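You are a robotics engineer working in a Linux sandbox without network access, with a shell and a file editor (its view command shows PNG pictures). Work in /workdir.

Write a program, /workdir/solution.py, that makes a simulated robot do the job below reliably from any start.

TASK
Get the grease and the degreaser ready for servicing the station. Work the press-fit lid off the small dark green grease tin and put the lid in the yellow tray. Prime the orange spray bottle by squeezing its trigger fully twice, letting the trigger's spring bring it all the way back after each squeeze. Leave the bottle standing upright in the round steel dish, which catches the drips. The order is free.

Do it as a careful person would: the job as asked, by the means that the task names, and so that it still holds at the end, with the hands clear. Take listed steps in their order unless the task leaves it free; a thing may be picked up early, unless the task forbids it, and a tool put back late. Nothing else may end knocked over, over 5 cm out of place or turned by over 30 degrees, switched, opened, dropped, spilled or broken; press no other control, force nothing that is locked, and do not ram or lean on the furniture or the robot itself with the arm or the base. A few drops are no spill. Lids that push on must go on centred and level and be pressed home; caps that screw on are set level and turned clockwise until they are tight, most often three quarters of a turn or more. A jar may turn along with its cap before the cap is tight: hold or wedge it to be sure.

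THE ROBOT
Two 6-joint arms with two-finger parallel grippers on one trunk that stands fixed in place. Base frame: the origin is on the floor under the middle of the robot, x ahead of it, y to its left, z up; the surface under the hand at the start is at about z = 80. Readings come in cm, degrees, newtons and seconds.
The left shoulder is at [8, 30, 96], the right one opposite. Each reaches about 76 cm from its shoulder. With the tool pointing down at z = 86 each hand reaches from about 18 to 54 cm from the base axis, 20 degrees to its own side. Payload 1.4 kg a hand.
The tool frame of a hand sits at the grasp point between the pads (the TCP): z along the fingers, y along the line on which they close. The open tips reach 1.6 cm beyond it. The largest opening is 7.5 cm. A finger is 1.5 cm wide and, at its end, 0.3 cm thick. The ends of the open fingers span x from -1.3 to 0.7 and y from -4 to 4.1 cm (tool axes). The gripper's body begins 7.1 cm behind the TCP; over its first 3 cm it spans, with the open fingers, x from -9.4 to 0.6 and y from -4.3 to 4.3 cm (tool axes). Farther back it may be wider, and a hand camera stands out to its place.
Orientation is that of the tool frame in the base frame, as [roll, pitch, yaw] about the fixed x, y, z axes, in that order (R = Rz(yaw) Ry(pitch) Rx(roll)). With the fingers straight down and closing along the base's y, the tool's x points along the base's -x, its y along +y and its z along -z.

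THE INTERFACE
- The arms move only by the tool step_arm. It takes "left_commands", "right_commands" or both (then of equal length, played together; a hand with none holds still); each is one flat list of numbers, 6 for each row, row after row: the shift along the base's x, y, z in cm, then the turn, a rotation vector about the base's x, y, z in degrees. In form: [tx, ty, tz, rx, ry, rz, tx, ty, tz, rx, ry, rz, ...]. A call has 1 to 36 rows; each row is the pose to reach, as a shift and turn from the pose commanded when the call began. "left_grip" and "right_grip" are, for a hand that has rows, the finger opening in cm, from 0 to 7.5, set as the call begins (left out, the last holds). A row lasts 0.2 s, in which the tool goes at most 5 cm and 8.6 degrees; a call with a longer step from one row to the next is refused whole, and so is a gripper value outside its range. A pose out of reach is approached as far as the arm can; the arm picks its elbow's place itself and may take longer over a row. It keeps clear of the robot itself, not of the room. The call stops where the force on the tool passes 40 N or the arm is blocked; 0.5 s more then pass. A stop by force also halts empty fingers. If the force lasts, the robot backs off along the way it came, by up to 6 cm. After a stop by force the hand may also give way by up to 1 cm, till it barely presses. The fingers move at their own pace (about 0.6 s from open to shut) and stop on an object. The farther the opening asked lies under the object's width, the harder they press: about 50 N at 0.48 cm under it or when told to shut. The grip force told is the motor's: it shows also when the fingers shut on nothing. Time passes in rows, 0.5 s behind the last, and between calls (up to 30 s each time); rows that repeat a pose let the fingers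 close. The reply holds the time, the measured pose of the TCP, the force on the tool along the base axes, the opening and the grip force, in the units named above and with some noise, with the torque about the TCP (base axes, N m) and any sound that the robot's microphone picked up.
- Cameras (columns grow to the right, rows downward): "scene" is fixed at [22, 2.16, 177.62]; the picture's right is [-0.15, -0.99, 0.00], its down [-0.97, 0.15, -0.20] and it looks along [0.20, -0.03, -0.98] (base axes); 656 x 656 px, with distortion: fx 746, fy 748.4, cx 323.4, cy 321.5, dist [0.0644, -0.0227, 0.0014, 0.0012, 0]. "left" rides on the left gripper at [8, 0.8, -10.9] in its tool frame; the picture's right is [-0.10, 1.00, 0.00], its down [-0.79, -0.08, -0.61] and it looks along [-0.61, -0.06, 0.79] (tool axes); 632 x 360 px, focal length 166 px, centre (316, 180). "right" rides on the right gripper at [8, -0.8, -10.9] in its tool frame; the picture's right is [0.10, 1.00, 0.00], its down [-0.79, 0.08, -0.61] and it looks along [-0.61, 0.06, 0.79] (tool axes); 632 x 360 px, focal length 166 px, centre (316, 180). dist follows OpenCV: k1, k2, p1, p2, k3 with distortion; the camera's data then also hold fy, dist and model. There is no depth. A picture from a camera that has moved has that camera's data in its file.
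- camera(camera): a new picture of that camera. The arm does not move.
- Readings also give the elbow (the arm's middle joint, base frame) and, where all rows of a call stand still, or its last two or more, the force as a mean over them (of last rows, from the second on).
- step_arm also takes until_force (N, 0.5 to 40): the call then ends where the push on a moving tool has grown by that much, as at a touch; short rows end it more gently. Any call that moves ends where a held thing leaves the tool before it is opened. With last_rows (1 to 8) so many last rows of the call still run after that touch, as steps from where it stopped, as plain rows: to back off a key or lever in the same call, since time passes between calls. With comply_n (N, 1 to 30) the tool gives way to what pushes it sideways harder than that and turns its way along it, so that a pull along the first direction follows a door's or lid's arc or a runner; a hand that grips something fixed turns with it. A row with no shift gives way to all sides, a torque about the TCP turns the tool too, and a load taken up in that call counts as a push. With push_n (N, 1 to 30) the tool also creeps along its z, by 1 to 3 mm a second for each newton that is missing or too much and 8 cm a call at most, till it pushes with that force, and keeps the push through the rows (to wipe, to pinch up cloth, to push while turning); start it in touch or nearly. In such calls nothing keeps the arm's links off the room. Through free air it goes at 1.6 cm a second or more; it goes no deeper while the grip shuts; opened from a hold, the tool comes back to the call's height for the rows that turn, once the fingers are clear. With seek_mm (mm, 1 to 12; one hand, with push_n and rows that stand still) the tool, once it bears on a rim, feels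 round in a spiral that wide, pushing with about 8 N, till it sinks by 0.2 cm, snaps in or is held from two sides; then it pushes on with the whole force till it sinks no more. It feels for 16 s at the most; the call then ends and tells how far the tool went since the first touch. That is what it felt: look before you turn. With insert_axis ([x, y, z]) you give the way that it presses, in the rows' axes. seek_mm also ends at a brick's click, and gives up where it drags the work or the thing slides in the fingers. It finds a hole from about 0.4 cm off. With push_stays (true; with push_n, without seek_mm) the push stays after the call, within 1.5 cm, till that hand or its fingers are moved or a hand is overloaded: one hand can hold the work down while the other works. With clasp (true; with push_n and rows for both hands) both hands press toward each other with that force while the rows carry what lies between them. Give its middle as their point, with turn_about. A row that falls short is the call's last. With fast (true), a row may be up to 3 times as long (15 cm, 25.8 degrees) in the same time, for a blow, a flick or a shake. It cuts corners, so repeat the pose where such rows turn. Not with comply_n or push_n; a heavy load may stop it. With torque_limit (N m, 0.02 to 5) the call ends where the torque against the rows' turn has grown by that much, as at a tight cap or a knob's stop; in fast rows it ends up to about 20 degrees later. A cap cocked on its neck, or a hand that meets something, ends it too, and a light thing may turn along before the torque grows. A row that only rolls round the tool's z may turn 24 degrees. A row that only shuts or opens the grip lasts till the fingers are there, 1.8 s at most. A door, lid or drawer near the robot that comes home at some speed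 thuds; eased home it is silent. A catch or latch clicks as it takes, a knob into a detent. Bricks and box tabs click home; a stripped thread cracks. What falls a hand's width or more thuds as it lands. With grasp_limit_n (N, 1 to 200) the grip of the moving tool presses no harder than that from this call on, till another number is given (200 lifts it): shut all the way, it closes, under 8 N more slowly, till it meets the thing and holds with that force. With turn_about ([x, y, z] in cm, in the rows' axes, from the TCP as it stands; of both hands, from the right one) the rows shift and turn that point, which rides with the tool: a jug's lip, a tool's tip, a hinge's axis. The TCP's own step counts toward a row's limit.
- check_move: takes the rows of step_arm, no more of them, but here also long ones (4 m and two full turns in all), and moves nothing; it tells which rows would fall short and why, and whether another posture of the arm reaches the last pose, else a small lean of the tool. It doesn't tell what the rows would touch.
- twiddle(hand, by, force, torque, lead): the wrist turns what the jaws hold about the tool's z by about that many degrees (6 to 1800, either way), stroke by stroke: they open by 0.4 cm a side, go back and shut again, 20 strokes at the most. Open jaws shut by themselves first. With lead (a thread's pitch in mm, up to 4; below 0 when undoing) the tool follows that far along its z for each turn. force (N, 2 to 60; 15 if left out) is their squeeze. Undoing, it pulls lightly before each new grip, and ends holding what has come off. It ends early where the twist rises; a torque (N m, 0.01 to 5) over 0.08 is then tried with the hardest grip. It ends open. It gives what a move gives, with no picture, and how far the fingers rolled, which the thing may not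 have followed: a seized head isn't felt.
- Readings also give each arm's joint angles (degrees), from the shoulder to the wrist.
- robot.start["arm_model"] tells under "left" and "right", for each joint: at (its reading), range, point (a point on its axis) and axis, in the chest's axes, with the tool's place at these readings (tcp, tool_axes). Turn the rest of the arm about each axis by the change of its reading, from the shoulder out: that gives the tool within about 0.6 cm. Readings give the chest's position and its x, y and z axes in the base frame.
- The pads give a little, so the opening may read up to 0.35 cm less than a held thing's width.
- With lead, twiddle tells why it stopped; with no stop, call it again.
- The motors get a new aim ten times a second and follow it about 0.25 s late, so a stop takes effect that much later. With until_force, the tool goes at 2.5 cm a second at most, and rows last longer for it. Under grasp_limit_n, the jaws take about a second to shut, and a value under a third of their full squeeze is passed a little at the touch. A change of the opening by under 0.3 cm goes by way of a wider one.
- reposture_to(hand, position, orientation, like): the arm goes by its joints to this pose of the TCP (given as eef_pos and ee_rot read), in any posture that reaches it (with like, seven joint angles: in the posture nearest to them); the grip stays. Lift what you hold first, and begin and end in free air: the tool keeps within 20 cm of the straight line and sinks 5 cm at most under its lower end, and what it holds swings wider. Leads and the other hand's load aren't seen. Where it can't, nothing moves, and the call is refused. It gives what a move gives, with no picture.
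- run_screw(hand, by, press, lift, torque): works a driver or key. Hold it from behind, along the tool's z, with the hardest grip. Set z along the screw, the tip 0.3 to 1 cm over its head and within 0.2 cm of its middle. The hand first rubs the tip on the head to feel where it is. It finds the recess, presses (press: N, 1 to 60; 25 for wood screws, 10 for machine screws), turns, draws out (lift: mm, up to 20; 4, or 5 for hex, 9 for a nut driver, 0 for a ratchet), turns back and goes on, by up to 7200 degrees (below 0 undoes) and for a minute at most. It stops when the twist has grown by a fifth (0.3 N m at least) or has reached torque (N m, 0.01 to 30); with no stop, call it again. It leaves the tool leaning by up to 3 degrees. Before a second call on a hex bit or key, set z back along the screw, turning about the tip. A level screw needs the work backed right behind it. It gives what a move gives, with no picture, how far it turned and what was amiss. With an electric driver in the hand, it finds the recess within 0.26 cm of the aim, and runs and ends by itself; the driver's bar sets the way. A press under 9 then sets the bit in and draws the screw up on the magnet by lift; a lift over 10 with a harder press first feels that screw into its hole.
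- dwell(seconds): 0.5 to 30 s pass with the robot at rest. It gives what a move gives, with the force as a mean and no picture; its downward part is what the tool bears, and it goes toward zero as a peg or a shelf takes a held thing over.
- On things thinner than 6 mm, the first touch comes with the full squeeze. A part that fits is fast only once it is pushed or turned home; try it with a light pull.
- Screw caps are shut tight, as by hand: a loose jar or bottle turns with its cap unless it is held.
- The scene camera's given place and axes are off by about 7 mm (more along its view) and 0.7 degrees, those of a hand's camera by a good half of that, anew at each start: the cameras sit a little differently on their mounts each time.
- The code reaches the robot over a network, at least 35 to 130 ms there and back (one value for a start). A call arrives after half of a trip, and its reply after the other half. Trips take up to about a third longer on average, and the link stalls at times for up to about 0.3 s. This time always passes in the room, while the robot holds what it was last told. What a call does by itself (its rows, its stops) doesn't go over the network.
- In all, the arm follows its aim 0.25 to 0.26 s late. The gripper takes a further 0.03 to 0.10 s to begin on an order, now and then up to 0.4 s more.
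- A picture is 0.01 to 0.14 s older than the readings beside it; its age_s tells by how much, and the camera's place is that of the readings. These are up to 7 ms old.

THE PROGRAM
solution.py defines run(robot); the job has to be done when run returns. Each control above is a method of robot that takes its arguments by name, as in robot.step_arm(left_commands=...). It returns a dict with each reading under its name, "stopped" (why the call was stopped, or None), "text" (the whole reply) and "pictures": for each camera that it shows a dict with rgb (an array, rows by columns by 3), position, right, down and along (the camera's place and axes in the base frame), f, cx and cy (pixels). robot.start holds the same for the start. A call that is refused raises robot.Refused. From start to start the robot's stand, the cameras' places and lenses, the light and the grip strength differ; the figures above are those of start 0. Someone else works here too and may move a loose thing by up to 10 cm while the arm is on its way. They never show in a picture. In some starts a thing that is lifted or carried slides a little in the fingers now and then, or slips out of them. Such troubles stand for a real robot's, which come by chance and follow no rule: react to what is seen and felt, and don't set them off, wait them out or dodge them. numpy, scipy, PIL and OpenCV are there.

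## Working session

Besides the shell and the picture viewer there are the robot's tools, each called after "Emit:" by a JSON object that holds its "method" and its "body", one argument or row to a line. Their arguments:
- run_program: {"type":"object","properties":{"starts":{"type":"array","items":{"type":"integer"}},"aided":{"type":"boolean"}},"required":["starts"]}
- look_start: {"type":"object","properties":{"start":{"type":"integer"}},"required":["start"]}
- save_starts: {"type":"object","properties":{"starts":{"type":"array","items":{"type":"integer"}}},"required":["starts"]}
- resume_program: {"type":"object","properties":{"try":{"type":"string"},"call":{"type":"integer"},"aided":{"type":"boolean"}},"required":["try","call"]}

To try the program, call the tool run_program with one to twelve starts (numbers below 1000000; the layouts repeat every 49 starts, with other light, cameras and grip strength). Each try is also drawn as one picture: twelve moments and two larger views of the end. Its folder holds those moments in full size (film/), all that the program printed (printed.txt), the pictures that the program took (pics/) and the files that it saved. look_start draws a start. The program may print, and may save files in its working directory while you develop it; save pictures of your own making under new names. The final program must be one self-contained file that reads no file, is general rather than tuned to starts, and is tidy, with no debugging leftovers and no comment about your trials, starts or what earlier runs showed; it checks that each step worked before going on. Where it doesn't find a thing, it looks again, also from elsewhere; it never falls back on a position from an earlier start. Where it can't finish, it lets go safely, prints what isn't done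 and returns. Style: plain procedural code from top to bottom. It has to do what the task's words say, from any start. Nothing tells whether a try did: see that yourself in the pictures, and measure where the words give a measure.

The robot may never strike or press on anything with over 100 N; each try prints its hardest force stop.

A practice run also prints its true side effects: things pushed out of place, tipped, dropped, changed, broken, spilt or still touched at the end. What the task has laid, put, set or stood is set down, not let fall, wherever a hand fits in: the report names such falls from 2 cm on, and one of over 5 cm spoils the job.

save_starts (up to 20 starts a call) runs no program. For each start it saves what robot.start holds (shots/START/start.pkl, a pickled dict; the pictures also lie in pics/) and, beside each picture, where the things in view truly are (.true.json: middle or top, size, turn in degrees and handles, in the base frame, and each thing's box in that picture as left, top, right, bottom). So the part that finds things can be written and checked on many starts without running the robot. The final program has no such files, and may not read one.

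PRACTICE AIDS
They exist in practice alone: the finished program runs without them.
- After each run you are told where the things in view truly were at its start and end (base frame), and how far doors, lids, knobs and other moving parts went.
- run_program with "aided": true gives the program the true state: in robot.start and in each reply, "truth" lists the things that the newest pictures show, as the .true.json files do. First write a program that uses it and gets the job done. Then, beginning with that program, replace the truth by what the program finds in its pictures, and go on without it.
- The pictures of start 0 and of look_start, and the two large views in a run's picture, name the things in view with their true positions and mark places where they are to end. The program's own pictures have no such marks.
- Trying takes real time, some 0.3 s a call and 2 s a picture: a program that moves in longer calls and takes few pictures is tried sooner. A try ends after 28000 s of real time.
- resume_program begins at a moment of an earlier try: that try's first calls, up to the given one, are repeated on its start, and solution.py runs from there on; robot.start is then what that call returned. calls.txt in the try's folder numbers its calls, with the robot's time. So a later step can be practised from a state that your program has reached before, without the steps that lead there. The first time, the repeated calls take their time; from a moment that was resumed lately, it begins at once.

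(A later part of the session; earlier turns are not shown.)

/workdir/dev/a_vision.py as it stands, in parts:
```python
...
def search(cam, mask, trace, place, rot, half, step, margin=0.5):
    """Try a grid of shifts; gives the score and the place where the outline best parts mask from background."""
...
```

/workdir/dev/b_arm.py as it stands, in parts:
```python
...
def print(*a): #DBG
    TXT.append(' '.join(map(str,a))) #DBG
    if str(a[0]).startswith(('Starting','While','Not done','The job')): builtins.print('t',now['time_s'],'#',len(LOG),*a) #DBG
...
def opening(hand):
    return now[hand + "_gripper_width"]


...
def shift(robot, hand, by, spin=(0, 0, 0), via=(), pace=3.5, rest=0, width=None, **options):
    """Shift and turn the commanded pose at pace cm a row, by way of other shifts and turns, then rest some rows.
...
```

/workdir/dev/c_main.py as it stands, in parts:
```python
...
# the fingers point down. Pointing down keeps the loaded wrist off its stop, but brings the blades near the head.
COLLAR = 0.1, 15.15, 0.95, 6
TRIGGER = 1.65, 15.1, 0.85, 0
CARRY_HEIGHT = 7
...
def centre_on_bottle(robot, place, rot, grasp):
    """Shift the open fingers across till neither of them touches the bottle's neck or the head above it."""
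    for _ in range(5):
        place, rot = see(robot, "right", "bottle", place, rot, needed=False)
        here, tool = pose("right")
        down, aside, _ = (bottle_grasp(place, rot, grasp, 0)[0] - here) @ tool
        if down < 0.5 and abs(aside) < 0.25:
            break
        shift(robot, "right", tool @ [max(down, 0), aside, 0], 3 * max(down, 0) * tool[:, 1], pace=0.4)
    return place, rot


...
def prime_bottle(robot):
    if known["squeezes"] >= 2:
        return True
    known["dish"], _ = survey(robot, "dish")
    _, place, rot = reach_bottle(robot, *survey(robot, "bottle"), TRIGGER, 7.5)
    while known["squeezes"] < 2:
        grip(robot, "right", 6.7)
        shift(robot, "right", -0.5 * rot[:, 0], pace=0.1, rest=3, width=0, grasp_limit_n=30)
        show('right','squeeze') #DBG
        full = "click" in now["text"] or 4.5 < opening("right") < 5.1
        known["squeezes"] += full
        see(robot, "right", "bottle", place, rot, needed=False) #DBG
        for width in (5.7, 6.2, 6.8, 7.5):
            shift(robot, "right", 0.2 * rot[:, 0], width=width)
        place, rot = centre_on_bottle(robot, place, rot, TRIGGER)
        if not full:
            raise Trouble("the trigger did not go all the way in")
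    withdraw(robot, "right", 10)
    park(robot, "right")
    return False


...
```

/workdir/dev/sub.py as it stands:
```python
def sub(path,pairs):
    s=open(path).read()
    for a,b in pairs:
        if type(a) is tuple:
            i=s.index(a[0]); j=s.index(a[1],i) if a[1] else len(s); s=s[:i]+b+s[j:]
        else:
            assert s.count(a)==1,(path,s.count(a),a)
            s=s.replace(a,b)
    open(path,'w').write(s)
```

View /workdir/z.png

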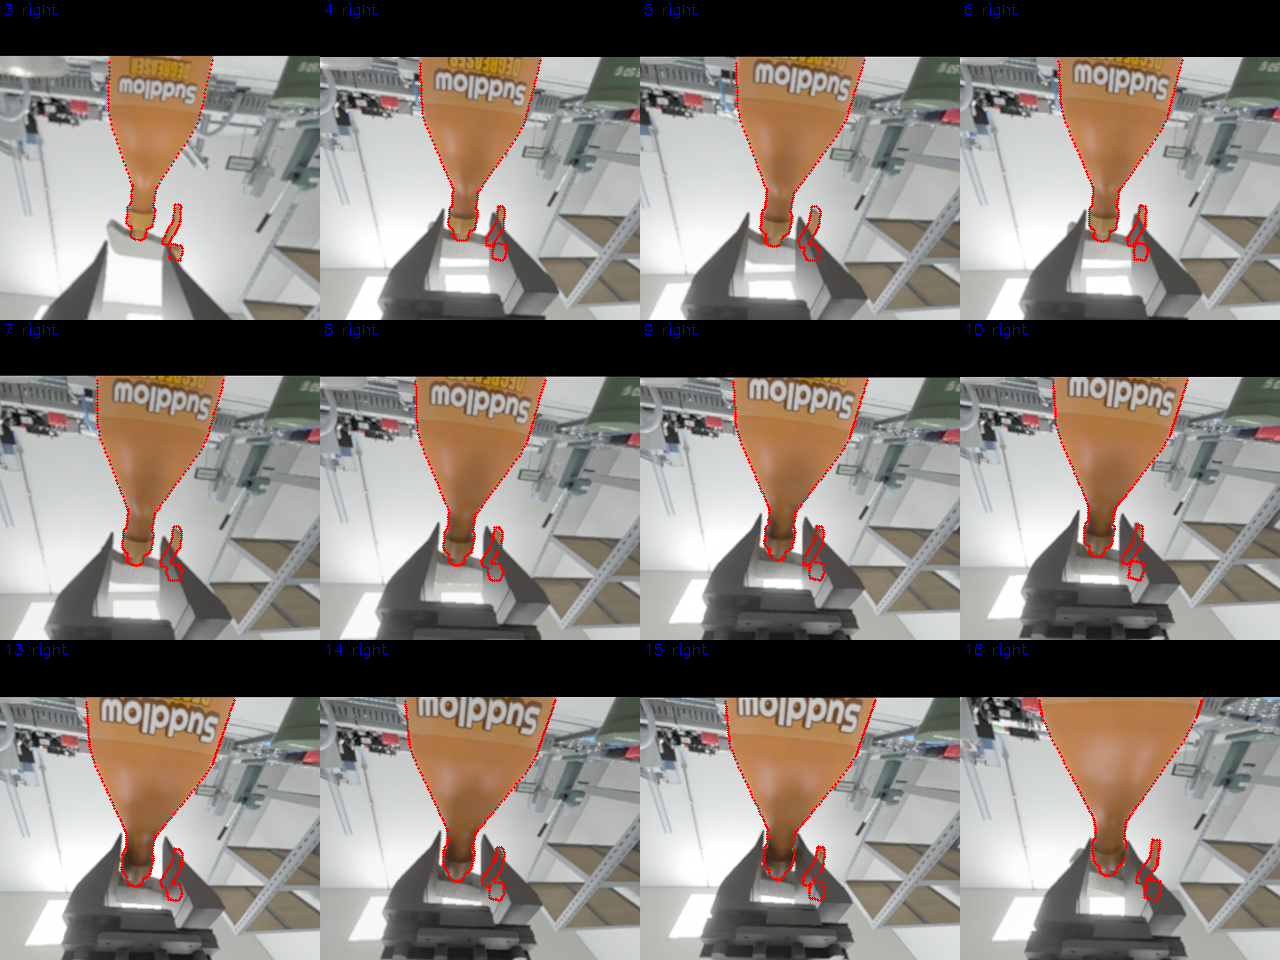

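```bash
cd /workdir/dev; cat > t_grip.py <<'E'
import sys,glob,re
for d in sorted(sum([glob.glob(f'../runs/{n}_start*') for n in sys.argv[1:]],[])):
    try: L=open(d+'/dbg.txt').read().split('\n')
    except: continue
    cal=[l for l in L if l.startswith('calib right')][0][12:]
    g=[i for i,l in enumerate(L) if l.startswith('grip       r')]
    if not g: continue
    s=[l for l in L[g[0]:] if l.startswith('see')]
    first=[l for l in L if l.startswith('see')][1]
    f=lambda l:(re.search(r'tip \[(.*?)\]',l)[1].split(), re.search(r'\] \[(.*?)\] (-?\d+)',l).groups(), (re.findall(r'\], (-?\d+)\.0, (\d+)\]',l) or [''])[0])
    sq=[re.search(r' w ([\d.]+)',l)[1] for l in L if l.startswith('squeeze')]
    print(d[8:],cal,'far',f(first)[1],'grip',*f(s[0]),'lift z',f(s[1])[0][2],'sq',*sq)
E
python3 t_grip.py 037 038 039 040 041 | sed -E "s/[',]//g; s/ +/ /g"
```

```text
037_start11 [ 0.18 -0.3 -0.46] 0.93 far ( 0.31 -2.41 96) grip [-0.02 -0.69 15.3] ( 1.9 -1.67 98) (-88 2) lift z 15.25 sq 5.23 5.14
037_start18 [-0.05 -0.57 -0.67] 0.99 far (-2.01 -6.59 93) grip [-0.11 -1. 15.16] (-0.54 -5.72 100) (-90 0) lift z 16.2 sq 4.99 5.23
037_start21 [ 0.44 -0.54 -1.3 ] 0.96 far (5.57 6.25 103) grip [0.03 -0.61 15.44] (7.85 6.36 99) (-89 2) lift z 15.4 sq 4.75 4.99
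037_start22 [-0.26 -0.22 0.62] 0.95 far (2.1 2.32 99) grip [-0.03 -1.18 15.19] (2.22 2.36 97) (-90 0) lift z 15.73 sq 4.68 4.65
037_start23 [ 0.23 -0.23 -0.25] 0.95 far (2.21 0.52 96) grip [0.05 -1.02 15.55] (3.23 0.98 95) (-88 1) lift z 15.56 sq
037_start9 [ 0.06 -0.01 -0.62] 0.98 far ( 1.65 -8.79 89) grip [-0.14 -1.11 15.36] ( 3.34 -8.11 96) (-89 1) lift z 15.31 sq 4.89 4.92
038_start11 [ 0.18 -0.3 -0.46] 0.93 far (-0.94 -2.76 92) grip [-0.23 -0.72 15.45] ( 4.96 -0.85 108) (-83 3) lift z 15.45 sq 5.18 5.26
038_start20 [-0.53 0.53 -0.07] 0.98 far ( 1.48 -0.66 91) grip [-0.06 -0.82 14.93] ( 3.07 -0.44 97) (-88 0) lift z 14.94 sq 4.71 5.14
038_start23 [ 0.23 -0.23 -0.25] 0.95 far (1.56 0.83 93) grip [-0.04 -0.65 15.07] (3.28 1.01 96) (-89 0) lift z 15.08 sq 4.89 4.57
038_start24 [ 0.15 -0.27 -0.25] 0.94 far (2.9 1.03 91) grip [-0.11 -0.8 15.32] (6.49 1.87 98) (-88 2) lift z 15.33 sq 4.7 4.68
038_start25 [ 0.07 -0.13 -0.37] 0.99 far (2.16 1.49 91) grip [-0.13 -0.82 14.91] (4.79 2.07 99) (-88 1) lift z 14.91 sq 4.74 5.14
038_start9 [ 0.06 -0.01 -0.62] 0.98 far ( 1.23 -8.32 90) grip [-0.09 -0.8 15.23] ( 6.7 -7.49 96) (-88 4) lift z 15.21 sq 4.74 5.16
039_start11 [ 0.18 -0.3 -0.46] 0.93 far (-0.75 -2.63 96) grip [-0.08 -0.64 15.41] ( 6.21 -0.4 105) (-84 6) lift z 15.42 sq 5.08 5.09
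039_start24 [ 0.15 -0.27 -0.25] 0.94 far (2.5 1.17 91) grip [-0.07 -0.72 15.07] (4.98 1.66 96) (-90 0) lift z 15.08 sq 5.18 5.11
039_start25 [ 0.07 -0.13 -0.36] 0.99 far (1.99 1.39 93) grip [-0.14 -0.79 15.08] (4.58 2.07 102) (-85 1) lift z 15.1 sq 4.71 5.15
039_start26 [-0.15 -0.46 0.08] 0.83 far (1.43 5. 101) grip [-0.23 -0.91 15.26] (5.15 6.68 113) (-76 3) lift z 15.29 sq 5.22 5.13
039_start28 [-0.38 -0.04 0. ] 0.96 far (2.11 3.1 95) grip [0.01 -0.63 15.06] (4. 3.64 96) (-89 1) lift z 15.05 sq 4.77 4.58
039_start9 [ 0.06 -0.01 -0.62] 0.98 far ( 1.54 -8.33 90) grip [-0.08 -0.66 15.24] ( 6.94 -7.39 96) (-89 4) lift z 15.27 sq 5.19 5.15
040_start100 [-0.02 0.17 -0.23] 0.96 far (-0.73 -3.31 95) grip [-0.02 -0.79 14.83] ( 0.08 -2.38 98) lift z 14.8 sq 4.91 4.89
040_start101 [-0.28 0.48 0.14] 0.99 far (-1.49 1.4 95) grip [-0.06 -0.68 14.97] (2.11 2.32 97) lift z 14.95 sq 4.95 4.81
040_start102 [ 0.41 0.09 -0.87] 0.96 far (2.6 2.31 92) grip [-0.14 -0.65 15.] (5.8 3.12 101) lift z 15. sq 4.95 4.92
040_start103 [-0.12 0.55 -0.25] 0.98 far ( 1.73 -0.56 94) grip [-0.03 -0.77 15.07] ( 3.72 -0.24 97) lift z 15.07 sq 4.91 4.69
040_start104 [-0.43 -0.22 0. ] 1.00 far ( 1.64 -2.06 98) grip [-0.01 -0.55 15.12] ( 3.51 -1.24 99) lift z 15.1 sq 4.87 4.86
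040_start105 [ 0.44 -0.35 -0.26] 0.99 far (1.21 1.02 92) grip [-0.06 -0.75 15.08] (3.58 1.36 98) lift z 15.09 sq 4.79 4.79
040_start106 [ 0.08 0.53 -0.62] 0.98 far (3.18 0.65 96) grip [-0.12 -0.46 14.95] (7.01 1.37 105) lift z 17.33 sq
040_start107 [0.02 0.15 0.59] 0.99 far ( 0.93 -8.63 90) grip [-0.12 -0.76 14.98] ( 2.71 -8.2 97) lift z 14.99 sq 4.94 4.85
041_start106 [ 0.08 0.53 -0.62] 0.98 far (3.66 0.97 106) grip [-0.17 -0.73 15.29] (7.16 2.28 108) (-82 3) lift z 16.9 sq 4.95 5.13
041_start23 [ 0.23 -0.23 -0.25] 0.95 far (1.9 0.67 94) grip [-0.02 -0.72 14.84] (3.26 1.09 95) (-90 0) lift z 14.83 sq 4.6 4.4
```

```bash
cd /workdir/dev; cat > t_sq.py <<'E'
import sys,glob,re
for d in sorted(sum([glob.glob(f'../runs/{n}_start*') for n in sys.argv[1:]],[])):
    try: L=open(d+'/dbg.txt').read().split('\n')
    except: continue
    f=lambda l:' '.join(re.search(r'tip \[(.*?)\]',l)[1].split())+' ('+' '.join((re.findall(r'\], (-?\d+)\.0, (\d+)\]',l) or [''])[0])+')'
    out=[]
    for i,l in enumerate(L):
        if l.startswith('squeeze'):
            out.append(f([x for x in L[:i] if x.startswith('see')][-1])+' w'+re.search(r' w ([\d.]+)',l)[1]+('c' if 'click' in l else '-'))
    e=[l for l in L if l.startswith('find') and ' bottle' in l][-1]
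    print(d[8:],' | '.join(out),'end',e[e.rfind('[['):])
E
python3 t_sq.py 037 038 039 040 041
```

```text
037_start11 1.64 -0.7 15.26 (-70 1) w5.23c | 1.03 -1.62 14.98 (-60 0) w5.14c end [[53.1, -19.4, 92.6], -60.0, 0]
037_start18 1.93 -0.88 15.16 (-85 0) w4.99c | 1.55 -1.18 15.27 (-80 0) w5.23c end [[47.5, -19.7, 92.6], -74.0, 0]
037_start21 1.72 -0.65 14.92 (-76 1) w4.75c | 1.62 -1.08 14.65 (-73 0) w4.99c end [[58.7, -21.6, 92.6], -72.0, 0]
037_start22 1.76 -0.71 14.99 (-92 0) w4.68c | 1.73 -0.77 14.76 (-93 0) w4.65c end [[53.9, -15.3, 92.6], -93.0, 0]
037_start23  end [[45.2, -28.7, 84.0], -23.0, 102]
037_start9 1.74 -0.41 15.2 (-81 1) w4.89c | 1.57 -1.09 15.01 (-78 0) w4.92c end [[57.6, -19.9, 92.6], -79.0, 0]
038_start11 1.41 -0.76 15.23 (-80 1) w5.18c | 1.13 -1.08 15.25 (-70 0) w5.26c end [[54.0, -19.1, 92.6], -64.0, 0]
038_start20 1.68 -0.76 14.86 (-104 1) w4.71c | 1.28 -1.16 14.9 (-99 0) w5.14c end [[48.7, -25.8, 92.6], -95.0, 0]
038_start23 1.71 -0.83 15.08 (-103 0) w4.89c | 1.55 -0.61 14.77 (-106 0) w4.57c end [[55.2, -21.8, 92.6], -105.0, 0]
038_start24 1.52 -0.82 14.84 (-105 0) w4.7c | 1.61 -0.71 14.83 (-109 0) w4.68c end [[50.1, -21.5, 92.6], -110.0, 0]
038_start25 1.56 -0.68 14.79 (-95 0) w4.74c | 1.09 -1.04 14.96 (-89 0) w5.14c end [[54.0, -25.9, 92.6], -87.0, 0]
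038_start9 1.51 -0.52 14.88 (-85 2) w4.74c | 1.66 -1.01 14.64 (-81 0) w5.16c end [[57.0, -18.8, 92.6], -73.0, 0]
039_start11 1.21 -0.9 14.86 (-66 0) w5.08c | 1.15 -0.89 14.81 (-67 0) w5.09c end [[53.4, -18.7, 92.6], -67.0, 0]
039_start24 1.51 -0.78 14.93 (-110 0) w5.18c | 1.23 -1.3 15.04 (-104 0) w5.11c end [[50.3, -21.0, 92.6], -103.0, 0]
039_start25 1.61 -0.81 14.8 (-95 0) w4.71c | 1.57 -1.06 14.82 (-92 0) w5.15c end [[54.1, -24.9, 92.6], -88.0, 0]
039_start26 1.1 -0.84 15.35 (-76 0) w5.22c | 1.46 -0.69 15.22 (-77 0) w5.13c end [[50.6, -23.9, 92.6], -78.0, 0]
039_start28 1.65 -0.7 15.02 (-86 0) w4.77c | 1.56 -0.75 14.5 (-87 0) w4.58c end [[54.1, -15.8, 92.6], -90.0, 0]
039_start9 1.48 -0.78 14.95 (-95 0) w5.19c | 1.13 -1.13 15. (-89 0) w5.15c end [[57.8, -20.3, 92.6], -89.0, 0]
040_start100 1.47 -0.87 15.19 () w4.91c | 1.47 -0.96 15.08 () w4.89c end  
040_start101 1.56 -0.82 15.25 () w4.95c | 1.61 -0.95 14.96 () w4.81c end  
040_start102 1.81 -0.72 15.16 () w4.95c | 1.22 -0.99 14.82 () w4.92c end  
040_start103 1.76 -0.77 15.08 () w4.91c | 1.72 -0.88 14.93 () w4.69c end  
040_start104 1.95 -0.7 14.9 () w4.87c | 1.78 -1.09 14.85 () w4.86c end  
040_start105 1.47 -0.89 15.01 () w4.79c | 1.57 -0.91 14.99 () w4.79c end  
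040_start106  end  
040_start107 1.6 -0.8 15.17 () w4.94c | 1.68 -0.73 15.1 () w4.85c end  
041_start106 1.68 -0.61 15.08 (-73 1) w4.95c | 1.11 -1.05 14.84 (-67 0) w5.13c end [[47.3, -24.9, 92.6], -65.0, 0]
041_start23 1.4 -1.04 15.11 (-90 0) w4.6c | 1.54 -0.73 14.76 (-89 0) w4.4c end [[53.8, -21.0, 92.6], -88.0, 0]
```

```bash
cd /workdir/dev; cat > bottle_only.sh <<'E'
cat a_vision.py b_arm.py c_main.py > ../solution.py
cat >> ../solution.py <<F
STEPS=STEPS[:2]
$1
F
E
sh bottle_only.sh "COLLAR=0.1,14.55,0.95,6; TRIGGER=1.65,14.55,0.85,0"; tail -3 ../solution.py
```

```text
    dump() #DBG
STEPS=STEPS[:2]
COLLAR=0.1,14.55,0.95,6; TRIGGER=1.65,14.55,0.85,0
```

Emit:
{"method": "run_program", "body": {
  "starts": [106,11,26,22,28,107],
  "aided": true
}}

```text
start 106: the program ran to its end; ended at 180 s after 122 calls; force stops 0; side effects: none; picture: runs/042_start106/film.png
truly, at the start (base frame, cm): grease tin middle [48.2, 4.0, 82.5], turned -90.0 degrees; degreaser bottle trigger middle [45.2, -6.1, 98.0], turned to -0.0 degrees (shut 0.0, open 20.0); degreaser bottle middle [45.2, -9.2, 91.2], turned -90.0 degrees; parts dish top [48.0, -26.0, 81.4], turned -90.0 degrees; steel parts dish middle [48.0, -26.0, 82.1], turned -90.0 degrees; reject tray middle [46.0, 18.0, 80.6], turned -90.0 degrees; wide-bore cylinder body middle [66.6, 30.5, 81.5], turned 82.0 degrees; grease tin lid middle [48.2, 4.0, 84.8], turned -90.0 degrees; wide-bore cylinder body middle [66.4, 35.4, 81.5], turned -136.0 degrees; spare end cap middle [66.5, 23.7, 80.7], turned -90.0 degrees; wide-bore cylinder body middle [66.5, 40.7, 81.5], turned 46.0 degrees; spare end cap middle [66.5, 18.7, 80.7], turned -90.0 degrees; wide-bore cylinder body middle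 [66.5, 45.3, 81.5], turned -99.0 degrees; upper coils middle [71.5, 24.9, 81.7], slid to 0.0 (shut 0.0, open 0.8); coil spring middle [71.5, 24.9, 80.9], turned 153.0 degrees; upper coils middle [71.5, 22.5, 81.7], slid to 0.0 (shut 0.0, open 0.8)
truly, at the end (base frame, cm): grease tin middle [48.2, 4.0, 82.5], turned -90.0 degrees; degreaser bottle trigger middle [47.9, -23.0, 99.4], turned to -0.0 degrees (shut 0.0, open 20.0); degreaser bottle middle [48.8, -26.0, 92.6], turned -73.0 degrees; parts dish top [48.0, -26.0, 81.4], turned -90.0 degrees; steel parts dish middle [48.0, -26.0, 82.1], turned -90.0 degrees; reject tray middle [46.0, 18.0, 80.6], turned -90.0 degrees; grease tin lid middle [48.2, 4.0, 84.8], turned -90.0 degrees; wide-bore cylinder body middle [66.4, 35.4, 81.5], turned -136.0 degrees; wide-bore cylinder body middle [66.6, 30.5, 81.5], turned 82.0 degrees; spare end cap middle [66.5, 23.7, 80.7], turned -90.0 degrees; spare end cap middle [66.5, 18.7, 80.7], turned -90.0 degrees; narrow-bore cylinder body middle [71.5, 35.6, 81.5], turned 164.0 degrees; narrow-bore cylinder body middle [71.6, 30.3, 81.5], turned -42.0 degrees; narrow-bore cylinder body middle [71.7, 40.5, 81.5], turned -116.0 degrees; tray of empty bodies middle [71.5, 38.0, 80.6], turned -90.0 degrees; upper coils middle [71.5, 24.9, 81.7], slid to 0.0 (shut 0.0, open 0.8)
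truly, parts that move: degreaser bottle trigger turns from 0 (shut) to 20 (open) degrees: -0 at the start, -0 to 20 on the way, -0 at the end; upper coils slides from 0 (shut) to 8 (open) mm: 0 at the start, 0 to 0 on the way, 0 at the end; spring feeder slide slides from 0 (shut) to 66 (open) mm: 0 at the start, 0 to 0 on the way, 0 at the end
t 179.9 # 43 The job is done.

start 11: the program ran to its end; ended at 157 s after 111 calls; force stops 0; side effects: none; picture: runs/042_start11/film.png
truly, at the start (base frame, cm): grease tin middle [53.2, 9.0, 82.5], turned -90.0 degrees; degreaser bottle trigger middle [50.2, -1.1, 98.0], turned to -0.0 degrees (shut 0.0, open 20.0); degreaser bottle middle [50.2, -4.2, 91.2], turned -90.0 degrees; parts dish top [53.0, -21.0, 81.4], turned -90.0 degrees; reject tray middle [51.0, 23.0, 80.6], turned -90.0 degrees; steel parts dish middle [53.0, -21.0, 82.1], turned -90.0 degrees; grease tin lid middle [53.2, 9.0, 84.8], turned -90.0 degrees; spare end cap middle [71.5, 28.7, 80.7], turned -90.0 degrees; wide-bore cylinder body middle [71.6, 35.5, 81.5], turned 82.0 degrees; spare end cap middle [71.5, 23.7, 80.7], turned -90.0 degrees; wide-bore cylinder body middle [71.4, 40.4, 81.5], turned -136.0 degrees; wide-bore cylinder body middle [71.5, 45.7, 81.5], turned 46.0 degrees; upper coils middle [76.5, 29.9, 81.7], slid to 0.0 (shut 0.0, open 0.8); upper coils middle [76.5, 27.5, 81.7], slid to 0.0 (shut 0.0, open 0.8); coil spring middle [76.5, 29.9, 80.9], turned 153.0 degrees; coil spring middle [76.5, 27.5, 80.9], turned -12.0 degrees
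truly, at the end (base frame, cm): grease tin middle [53.2, 9.0, 82.5], turned -90.0 degrees; degreaser bottle trigger middle [51.6, -15.8, 99.4], turned to -0.0 degrees (shut 0.0, open 20.0); degreaser bottle middle [52.2, -18.8, 92.6], turned -79.0 degrees; parts dish top [53.0, -21.0, 81.4], turned -90.0 degrees; steel parts dish middle [53.0, -21.0, 82.1], turned -90.0 degrees; reject tray middle [51.0, 23.0, 80.6], turned -90.0 degrees; grease tin lid middle [53.2, 9.0, 84.8], turned -90.0 degrees; wide-bore cylinder body middle [71.6, 35.5, 81.5], turned 82.0 degrees; wide-bore cylinder body middle [71.4, 40.4, 81.5], turned -136.0 degrees; spare end cap middle [71.5, 28.7, 80.7], turned -90.0 degrees
truly, parts that move: degreaser bottle trigger turns from 0 (shut) to 20 (open) degrees: -0 at the start, -0 to 20 on the way, -0 at the end; upper coils slides from 0 (shut) to 8 (open) mm: 0 at the start, 0 to 0 on the way, 0 at the end; spring feeder slide slides from 0 (shut) to 66 (open) mm: 0 at the start, 0 to 0 on the way, 0 at the end
t 156.2 # 39 The job is done.

start 26: the program ran to its end; ended at 159 s after 110 calls; force stops 0; side effects: none; picture: runs/042_start26/film.png
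truly, at the start (base frame, cm): grease tin middle [48.2, 4.0, 82.5], turned -90.0 degrees; degreaser bottle trigger middle [45.2, -6.1, 98.0], turned to -0.0 degrees (shut 0.0, open 20.0); degreaser bottle middle [45.2, -9.2, 91.2], turned -90.0 degrees; parts dish top [48.0, -26.0, 81.4], turned -90.0 degrees; steel parts dish middle [48.0, -26.0, 82.1], turned -90.0 degrees; reject tray middle [46.0, 18.0, 80.6], turned -90.0 degrees; wide-bore cylinder body middle [66.6, 30.5, 81.5], turned 82.0 degrees; wide-bore cylinder body middle [66.4, 35.4, 81.5], turned -136.0 degrees; grease tin lid middle [48.2, 4.0, 84.8], turned -90.0 degrees; spare end cap middle [66.5, 23.7, 80.7], turned -90.0 degrees; wide-bore cylinder body middle [66.5, 40.7, 81.5], turned 46.0 degrees; spare end cap middle [66.5, 18.7, 80.7], turned -90.0 degrees; wide-bore cylinder body middle [66.5, 45.3, 81.5], turned -99.0 degrees; narrow-bore cylinder body middle [71.6, 30.3, 81.5], turned -42.0 degrees; upper coils middle [71.5, 24.9, 81.7], slid to 0.0 (shut 0.0, open 0.8); narrow-bore cylinder body middle [71.5, 35.6, 81.5], turned 164.0 degrees
truly, at the end (base frame, cm): grease tin middle [48.2, 4.0, 82.5], turned -90.0 degrees; degreaser bottle trigger middle [49.1, -21.1, 99.4], turned to -0.0 degrees (shut 0.0, open 20.0); degreaser bottle middle [49.0, -24.2, 92.6], turned -92.0 degrees; parts dish top [48.0, -26.0, 81.4], turned -90.0 degrees; steel parts dish middle [48.0, -26.0, 82.1], turned -90.0 degrees; reject tray middle [46.0, 18.0, 80.6], turned -90.0 degrees; grease tin lid middle [48.2, 4.0, 84.8], turned -90.0 degrees; wide-bore cylinder body middle [66.4, 35.4, 81.5], turned -136.0 degrees; wide-bore cylinder body middle [66.6, 30.5, 81.5], turned 82.0 degrees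; wide-bore cylinder body middle [66.5, 40.7, 81.5], turned 46.0 degrees; spare end cap middle [66.5, 23.7, 80.7], turned -90.0 degrees; wide-bore cylinder body middle [66.5, 45.3, 81.5], turned -99.0 degrees; spare end cap middle [66.5, 18.7, 80.7], turned -90.0 degrees; narrow-bore cylinder body middle [71.5, 35.6, 81.5], turned 164.0 degrees; narrow-bore cylinder body middle [71.6, 30.3, 81.5], turned -42.0 degrees; tray of empty bodies middle [71.5, 38.0, 80.6], turned -90.0 degrees
truly, parts that move: degreaser bottle trigger turns from 0 (shut) to 20 (open) degrees: -0 at the start, -0 to 20 on the way, -0 at the end; upper coils slides from 0 (shut) to 8 (open) mm: 0 at the start, 0 to 0 on the way, 0 at the end; spring feeder slide slides from 0 (shut) to 66 (open) mm: 0 at the start, 0 to 0 on the way, 0 at the end
t 158.1 # 38 The job is done.

start 22: the program ran to its end; ended at 157 s after 122 calls; force stops 0; side effects: none; picture: runs/042_start22/film.png
truly, at the start (base frame, cm): grease tin middle [53.2, 14.0, 82.5], turned -90.0 degrees; degreaser bottle trigger middle [50.2, 3.9, 98.0], turned to -0.0 degrees (shut 0.0, open 20.0); degreaser bottle middle [50.2, 0.8, 91.2], turned -90.0 degrees; parts dish top [53.0, -16.0, 81.4], turned -90.0 degrees; reject tray middle [51.0, 28.0, 80.6], turned -90.0 degrees; steel parts dish middle [53.0, -16.0, 82.1], turned -90.0 degrees; grease tin lid middle [53.2, 14.0, 84.8], turned -90.0 degrees; spare end cap middle [71.5, 28.7, 80.7], turned -90.0 degrees; spare end cap middle [71.5, 33.7, 80.7], turned -90.0 degrees; wide-bore cylinder body middle [71.6, 40.5, 81.5], turned 82.0 degrees; wide-bore cylinder body middle [71.4, 45.4, 81.5], turned -136.0 degrees; upper coils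 middle [76.2, 27.5, 81.7], slid to 0.0 (shut 0.0, open 0.8); coil spring middle [76.2, 27.5, 80.9], turned 76.0 degrees; upper coils middle [76.5, 32.5, 81.7], slid to 0.0 (shut 0.0, open 0.8); upper coils middle [76.7, 30.0, 81.7], slid to 0.0 (shut 0.0, open 0.8); coil spring middle [76.5, 32.5, 80.9], turned -12.0 degrees
truly, at the end (base frame, cm): grease tin middle [53.2, 14.0, 82.5], turned -90.0 degrees; degreaser bottle trigger middle [52.9, -12.0, 99.4], turned to -0.0 degrees (shut 0.0, open 20.0); degreaser bottle middle [52.9, -15.1, 92.6], turned -90.0 degrees; parts dish top [53.0, -16.0, 81.4], turned -90.0 degrees; reject tray middle [51.0, 28.0, 80.6], turned -90.0 degrees; grease tin lid middle [53.2, 14.0, 84.8], turned -90.0 degrees; steel parts dish middle [53.0, -16.0, 82.1], turned -90.0 degrees; spare end cap middle [71.5, 33.7, 80.7], turned -90.0 degrees; spare end cap middle [71.5, 28.7, 80.7], turned -90.0 degrees; wide-bore cylinder body middle [71.6, 40.5, 81.5], turned 82.0 degrees
truly, parts that move: degreaser bottle trigger turns from 0 (shut) to 20 (open) degrees: -0 at the start, -0 to 20 on the way, -0 at the end; upper coils slides from 0 (shut) to 8 (open) mm: 0 at the start, 0 to 0 on the way, 0 at the end; spring feeder slide slides from 0 (shut) to 66 (open) mm: 0 at the start, 0 to 0 on the way, 0 at the end
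t 156.2 # 39 The job is done.

start 28: the program ran to its end; ended at 203 s after 137 calls; force stops 0; side effects: none; picture: runs/042_start28/film.png
truly, at the start (base frame, cm): grease tin middle [53.2, 14.0, 82.5], turned -90.0 degrees; degreaser bottle trigger middle [50.2, 3.9, 98.0], turned to -0.0 degrees (shut 0.0, open 20.0); degreaser bottle middle [50.2, 0.8, 91.2], turned -90.0 degrees; parts dish top [53.0, -16.0, 81.4], turned -90.0 degrees; reject tray middle [51.0, 28.0, 80.6], turned -90.0 degrees; steel parts dish middle [53.0, -16.0, 82.1], turned -90.0 degrees; grease tin lid middle [53.2, 14.0, 84.8], turned -90.0 degrees; spare end cap middle [71.5, 28.7, 80.7], turned -90.0 degrees; spare end cap middle [71.5, 33.7, 80.7], turned -90.0 degrees; wide-bore cylinder body middle [71.6, 40.5, 81.5], turned 82.0 degrees; wide-bore cylinder body middle [71.4, 45.4, 81.5], turned -136.0 degrees; upper coils middle [76.2, 27.5, 81.7], slid to 0.0 (shut 0.0, open 0.8); coil spring middle [76.2, 27.5, 80.9], turned 76.0 degrees; upper coils middle [76.5, 32.5, 81.7], slid to 0.0 (shut 0.0, open 0.8); upper coils middle [76.7, 30.0, 81.7], slid to 0.0 (shut 0.0, open 0.8); coil spring middle [76.5, 32.5, 80.9], turned -12.0 degrees
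truly, at the end (base frame, cm): grease tin middle [53.2, 14.0, 82.5], turned -90.0 degrees; degreaser bottle trigger middle [54.4, -12.8, 99.4], turned to -0.0 degrees (shut 0.0, open 20.0); degreaser bottle middle [54.0, -15.8, 92.6], turned -98.0 degrees; parts dish top [53.0, -16.0, 81.4], turned -90.0 degrees; reject tray middle [51.0, 28.0, 80.6], turned -90.0 degrees; grease tin lid middle [53.2, 14.0, 84.8], turned -90.0 degrees; steel parts dish middle [53.0, -16.0, 82.1], turned -90.0 degrees; spare end cap middle [71.5, 33.7, 80.7], turned -90.0 degrees
truly, parts that move: degreaser bottle trigger turns from 0 (shut) to 20 (open) degrees: -0 at the start, -0 to 20 on the way, -0 at the end; upper coils slides from 0 (shut) to 8 (open) mm: 0 at the start, 0 to 0 on the way, 0 at the end; spring feeder slide slides from 0 (shut) to 66 (open) mm: 0 at the start, 0 to 0 on the way, 0 at the end
t 140.8 # 35 Starting a step anew: the trigger did not go all the way in
t 202.2 # 48 The job is done.

start 107: the program ran to its end; ended at 150 s after 112 calls; force stops 0; side effects: none; picture: runs/042_start107/film.png
truly, at the start (base frame, cm): grease tin middle [58.2, 9.0, 82.5], turned -90.0 degrees; degreaser bottle trigger middle [55.2, -1.1, 98.0], turned to -0.0 degrees (shut 0.0, open 20.0); degreaser bottle middle [55.2, -4.2, 91.2], turned -90.0 degrees; parts dish top [58.0, -21.0, 81.4], turned -90.0 degrees; reject tray middle [56.0, 23.0, 80.6], turned -90.0 degrees; steel parts dish middle [58.0, -21.0, 82.1], turned -90.0 degrees; grease tin lid middle [58.2, 9.0, 84.8], turned -90.0 degrees; spare end cap middle [76.5, 28.7, 80.7], turned -90.0 degrees; wide-bore cylinder body middle [76.6, 35.5, 81.5], turned 82.0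 degrees; spare end cap middle [76.5, 23.7, 80.7], turned -90.0 degrees; wide-bore cylinder body middle [76.4, 40.4, 81.5], turned -136.0 degrees; wide-bore cylinder body middle [76.5, 45.7, 81.5], turned 46.0 degrees; upper coils middle [81.5, 29.9, 81.7], slid to 0.0 (shut 0.0, open 0.8); upper coils middle [81.5, 27.5, 81.7], slid to 0.0 (shut 0.0, open 0.8); coil spring middle [81.5, 29.9, 80.9], turned 153.0 degrees; wide-bore cylinder body middle [76.5, 50.3, 81.5], turned -99.0 degrees
truly, at the end (base frame, cm): grease tin middle [58.2, 9.0, 82.5], turned -90.0 degrees; degreaser bottle trigger middle [57.7, -18.0, 99.4], turned to -0.0 degrees (shut 0.0, open 20.0); degreaser bottle middle [57.8, -21.0, 92.6], turned -88.0 degrees; parts dish top [58.0, -21.0, 81.4], turned -90.0 degrees; reject tray middle [56.0, 23.0, 80.6], turned -90.0 degrees; steel parts dish middle [58.0, -21.0, 82.1], turned -90.0 degrees; grease tin lid middle [58.2, 9.0, 84.8], turned -90.0 degrees
truly, parts that move: degreaser bottle trigger turns from 0 (shut) to 20 (open) degrees: -0 at the start, -0 to 20 on the way, -0 at the end; upper coils slides from 0 (shut) to 8 (open) mm: 0 at the start, 0 to 0 on the way, 0 at the end; spring feeder slide slides from 0 (shut) to 66 (open) mm: 0 at the start, 0 to 0 on the way, 0 at the end
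t 150.0 # 38 The job is done.
```

```bash
cd /workdir/dev; python3 t_grip.py 042 | sed -E "s/[',]//g; s/ +/ /g"; python3 t_sq.py 042; grep -h "^grip       r" ../runs/042*/dbg.txt | cut -c1-120
```

```text
042_start106 [ 0.08 0.53 -0.62] 0.98 far (2.84 1.05 108) grip [-0.07 -0.65 14.37] (3.41 2.3 112) (-87 2) lift z 15.88 sq 4.73 4.73
042_start107 [0.02 0.15 0.6 ] 0.99 far ( 0.49 -8.37 96) grip [0.11 -1.03 14.47] ( 2.19 -8.62 91) (-90 0) lift z 14.4 sq 4.3 4.31
042_start11 [ 0.18 -0.3 -0.46] 0.93 far (-0.41 -2.19 110) grip [-0.17 -1.02 14.47] ( 0.71 -1.9 101) (-89 0) lift z 14.4 sq 4.57 4.71
042_start22 [-0.26 -0.22 0.61] 0.95 far (1.24 1.6 97) grip [0.02 -0.92 14.38] (2.44 1.97 97) (-90 0) lift z 14.32 sq 4.67 4.61
042_start26 [-0.15 -0.46 0.08] 0.83 far (1.95 5.35 105) grip [-0.09 -1.02 14.49] (2.8 5.69 103) (-89 0) lift z 14.45 sq 4.68 4.67
042_start28 [-0.38 -0.04 0. ] 0.96 far (2.17 3.01 93) grip [-0. -0.98 14.49] (3.16 3.06 94) (-90 0) lift z 14.48 sq 4.25 2.93 4.26
042_start106 1.7 -0.8 14.42 (-75 0) w4.73c | 1.49 -1.19 14.25 (-72 0) w4.73c end [[48.8, -26.0, 92.6], -73.0, 0]
042_start107 1.52 -0.83 14.51 (-85 0) w4.3c | 1.56 -0.81 14.34 (-86 0) w4.31c end [[57.8, -21.0, 92.6], -88.0, 0]
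042_start11 1.67 -0.96 14.5 (-79 0) w4.57c | 1.51 -1.21 14.41 (-77 0) w4.71c end [[52.2, -18.8, 92.6], -79.0, 0]
042_start22 1.64 -0.8 14.58 (-90 0) w4.67c | 1.71 -0.53 14.72 (-91 0) w4.61c end [[52.9, -15.1, 92.6], -90.0, 0]
042_start26 1.69 -1. 14.77 (-87 0) w4.68c | 1.63 -0.77 14.52 (-90 0) w4.67c end [[49.0, -24.2, 92.6], -92.0, 0]
042_start28 1.66 -0.46 14.55 (-90 0) w4.25c | 1.93 -0.6 14.06 (-95 0) w2.93- | 1.74 -0.46 14.55 (-97 0) w4.26c end [[54.0, -15.8, 92.6], -98.0, 0]
grip       r t 53.3 p [45.88, -10.07, 93.89] F [-0.8, -1.4, 0.7] w 3.19 38.1 q [33, 10, 146, -56, 109, 3]  
grip       r t 41.4 p [55.02, -4.85, 94.51] F [-2.7, -2.1, -0.2] w 3.19 37.7 q [34, 29, 120, -52, 117, 12]  
grip       r t 50.0 p [49.64, -4.84, 95.69] F [-3.2, -2.3, 0.5] w 3.23 33.2 q [41, 21, 127, -50, 129, 7]  
grip       r t 44.8 p [50.76, -0.18, 94.08] F [-2.8, -1.4, 0.2] w 3.22 34.8 q [44, 29, 118, -48, 127, 4]  
grip       r t 45.0 p [45.91, -10.33, 94.1] F [-2.7, -1.7, 0.9] w 3.2 40.0 q [37, 12, 144, -56, 121, 0]  
grip       r t 34.8 p [51.15, -0.39, 93.41] F [-3.4, -2.8, 0.8] w 3.24 35.6 q [45, 31, 116, -45, 132, 5]  
```

```bash
cd /workdir/dev; python3 - <<'E'
from sub import sub
sub('c_main.py',[
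('COLLAR = 0.1, 15.15, 0.95, 6','COLLAR = 0.1, 14.65, 0.95, 6'),
('TRIGGER = 1.65, 15.1, 0.85, 0','TRIGGER = 1.65, 14.85, 0.85, 0'),
('''        if down < 0.5 and abs(aside) < 0.25:
            break
        shift(robot, "right", tool @ [max(down, 0), aside, 0], 3 * max(down, 0) * tool[:, 1], pace=0.4)
''','''        if abs(down) < 0.35 and abs(aside) < 0.25:
            break
        shift(robot, "right", tool @ [down, aside, 0], 4 * max(down - 0.4, 0) * tool[:, 1], pace=0.4)
'''),
('''    """Shift the open fingers across till neither of them touches the bottle's neck or the head above it."""''',
'''    """Shift the open fingers till they touch neither the bottle's neck nor its head, dipping them as they go down."""'''),
('4.5 < opening("right") < 5.1','4.1 < opening("right") < 5.1'),
])
E
cat a_vision.py b_arm.py c_main.py > ../solution.py; grep -n -B3 -A25 "lid" ../runs/038_start9/printed.txt | head -5; ls ../runs | awk -F_ '{print $1}' | uniq -c | tail -32 | tr '\n' ' '
```

```text
1:t 269.7 # 68 Starting a step anew: the lid did not come off
2-t 313.8 # 78 Starting a step anew: stopped in row 3 (left hand): the force on the tool passed its limit at 40 N (the readings are from after the stop); the commanded pose is now the measured one
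3-t 333.1 # 83 Starting a step anew: the open tin was not found
4-t 343.5 # 88 Starting a step anew: the open tin was not found
5-t 354.0 # 93 Starting a step anew: the open tin was not found
      1 011       1 012       6 013       1 014       1 015       1 016       1 017       8 018       1 019       8 020       1 021       1 022       1 023       8 024       1 025       1 026       1 027       1 028       1 029       1 030       1 031       1 032       1 033       1 034       1 035       1 036       6 037       6 038       6 039       8 040       2 041       6 042 
```

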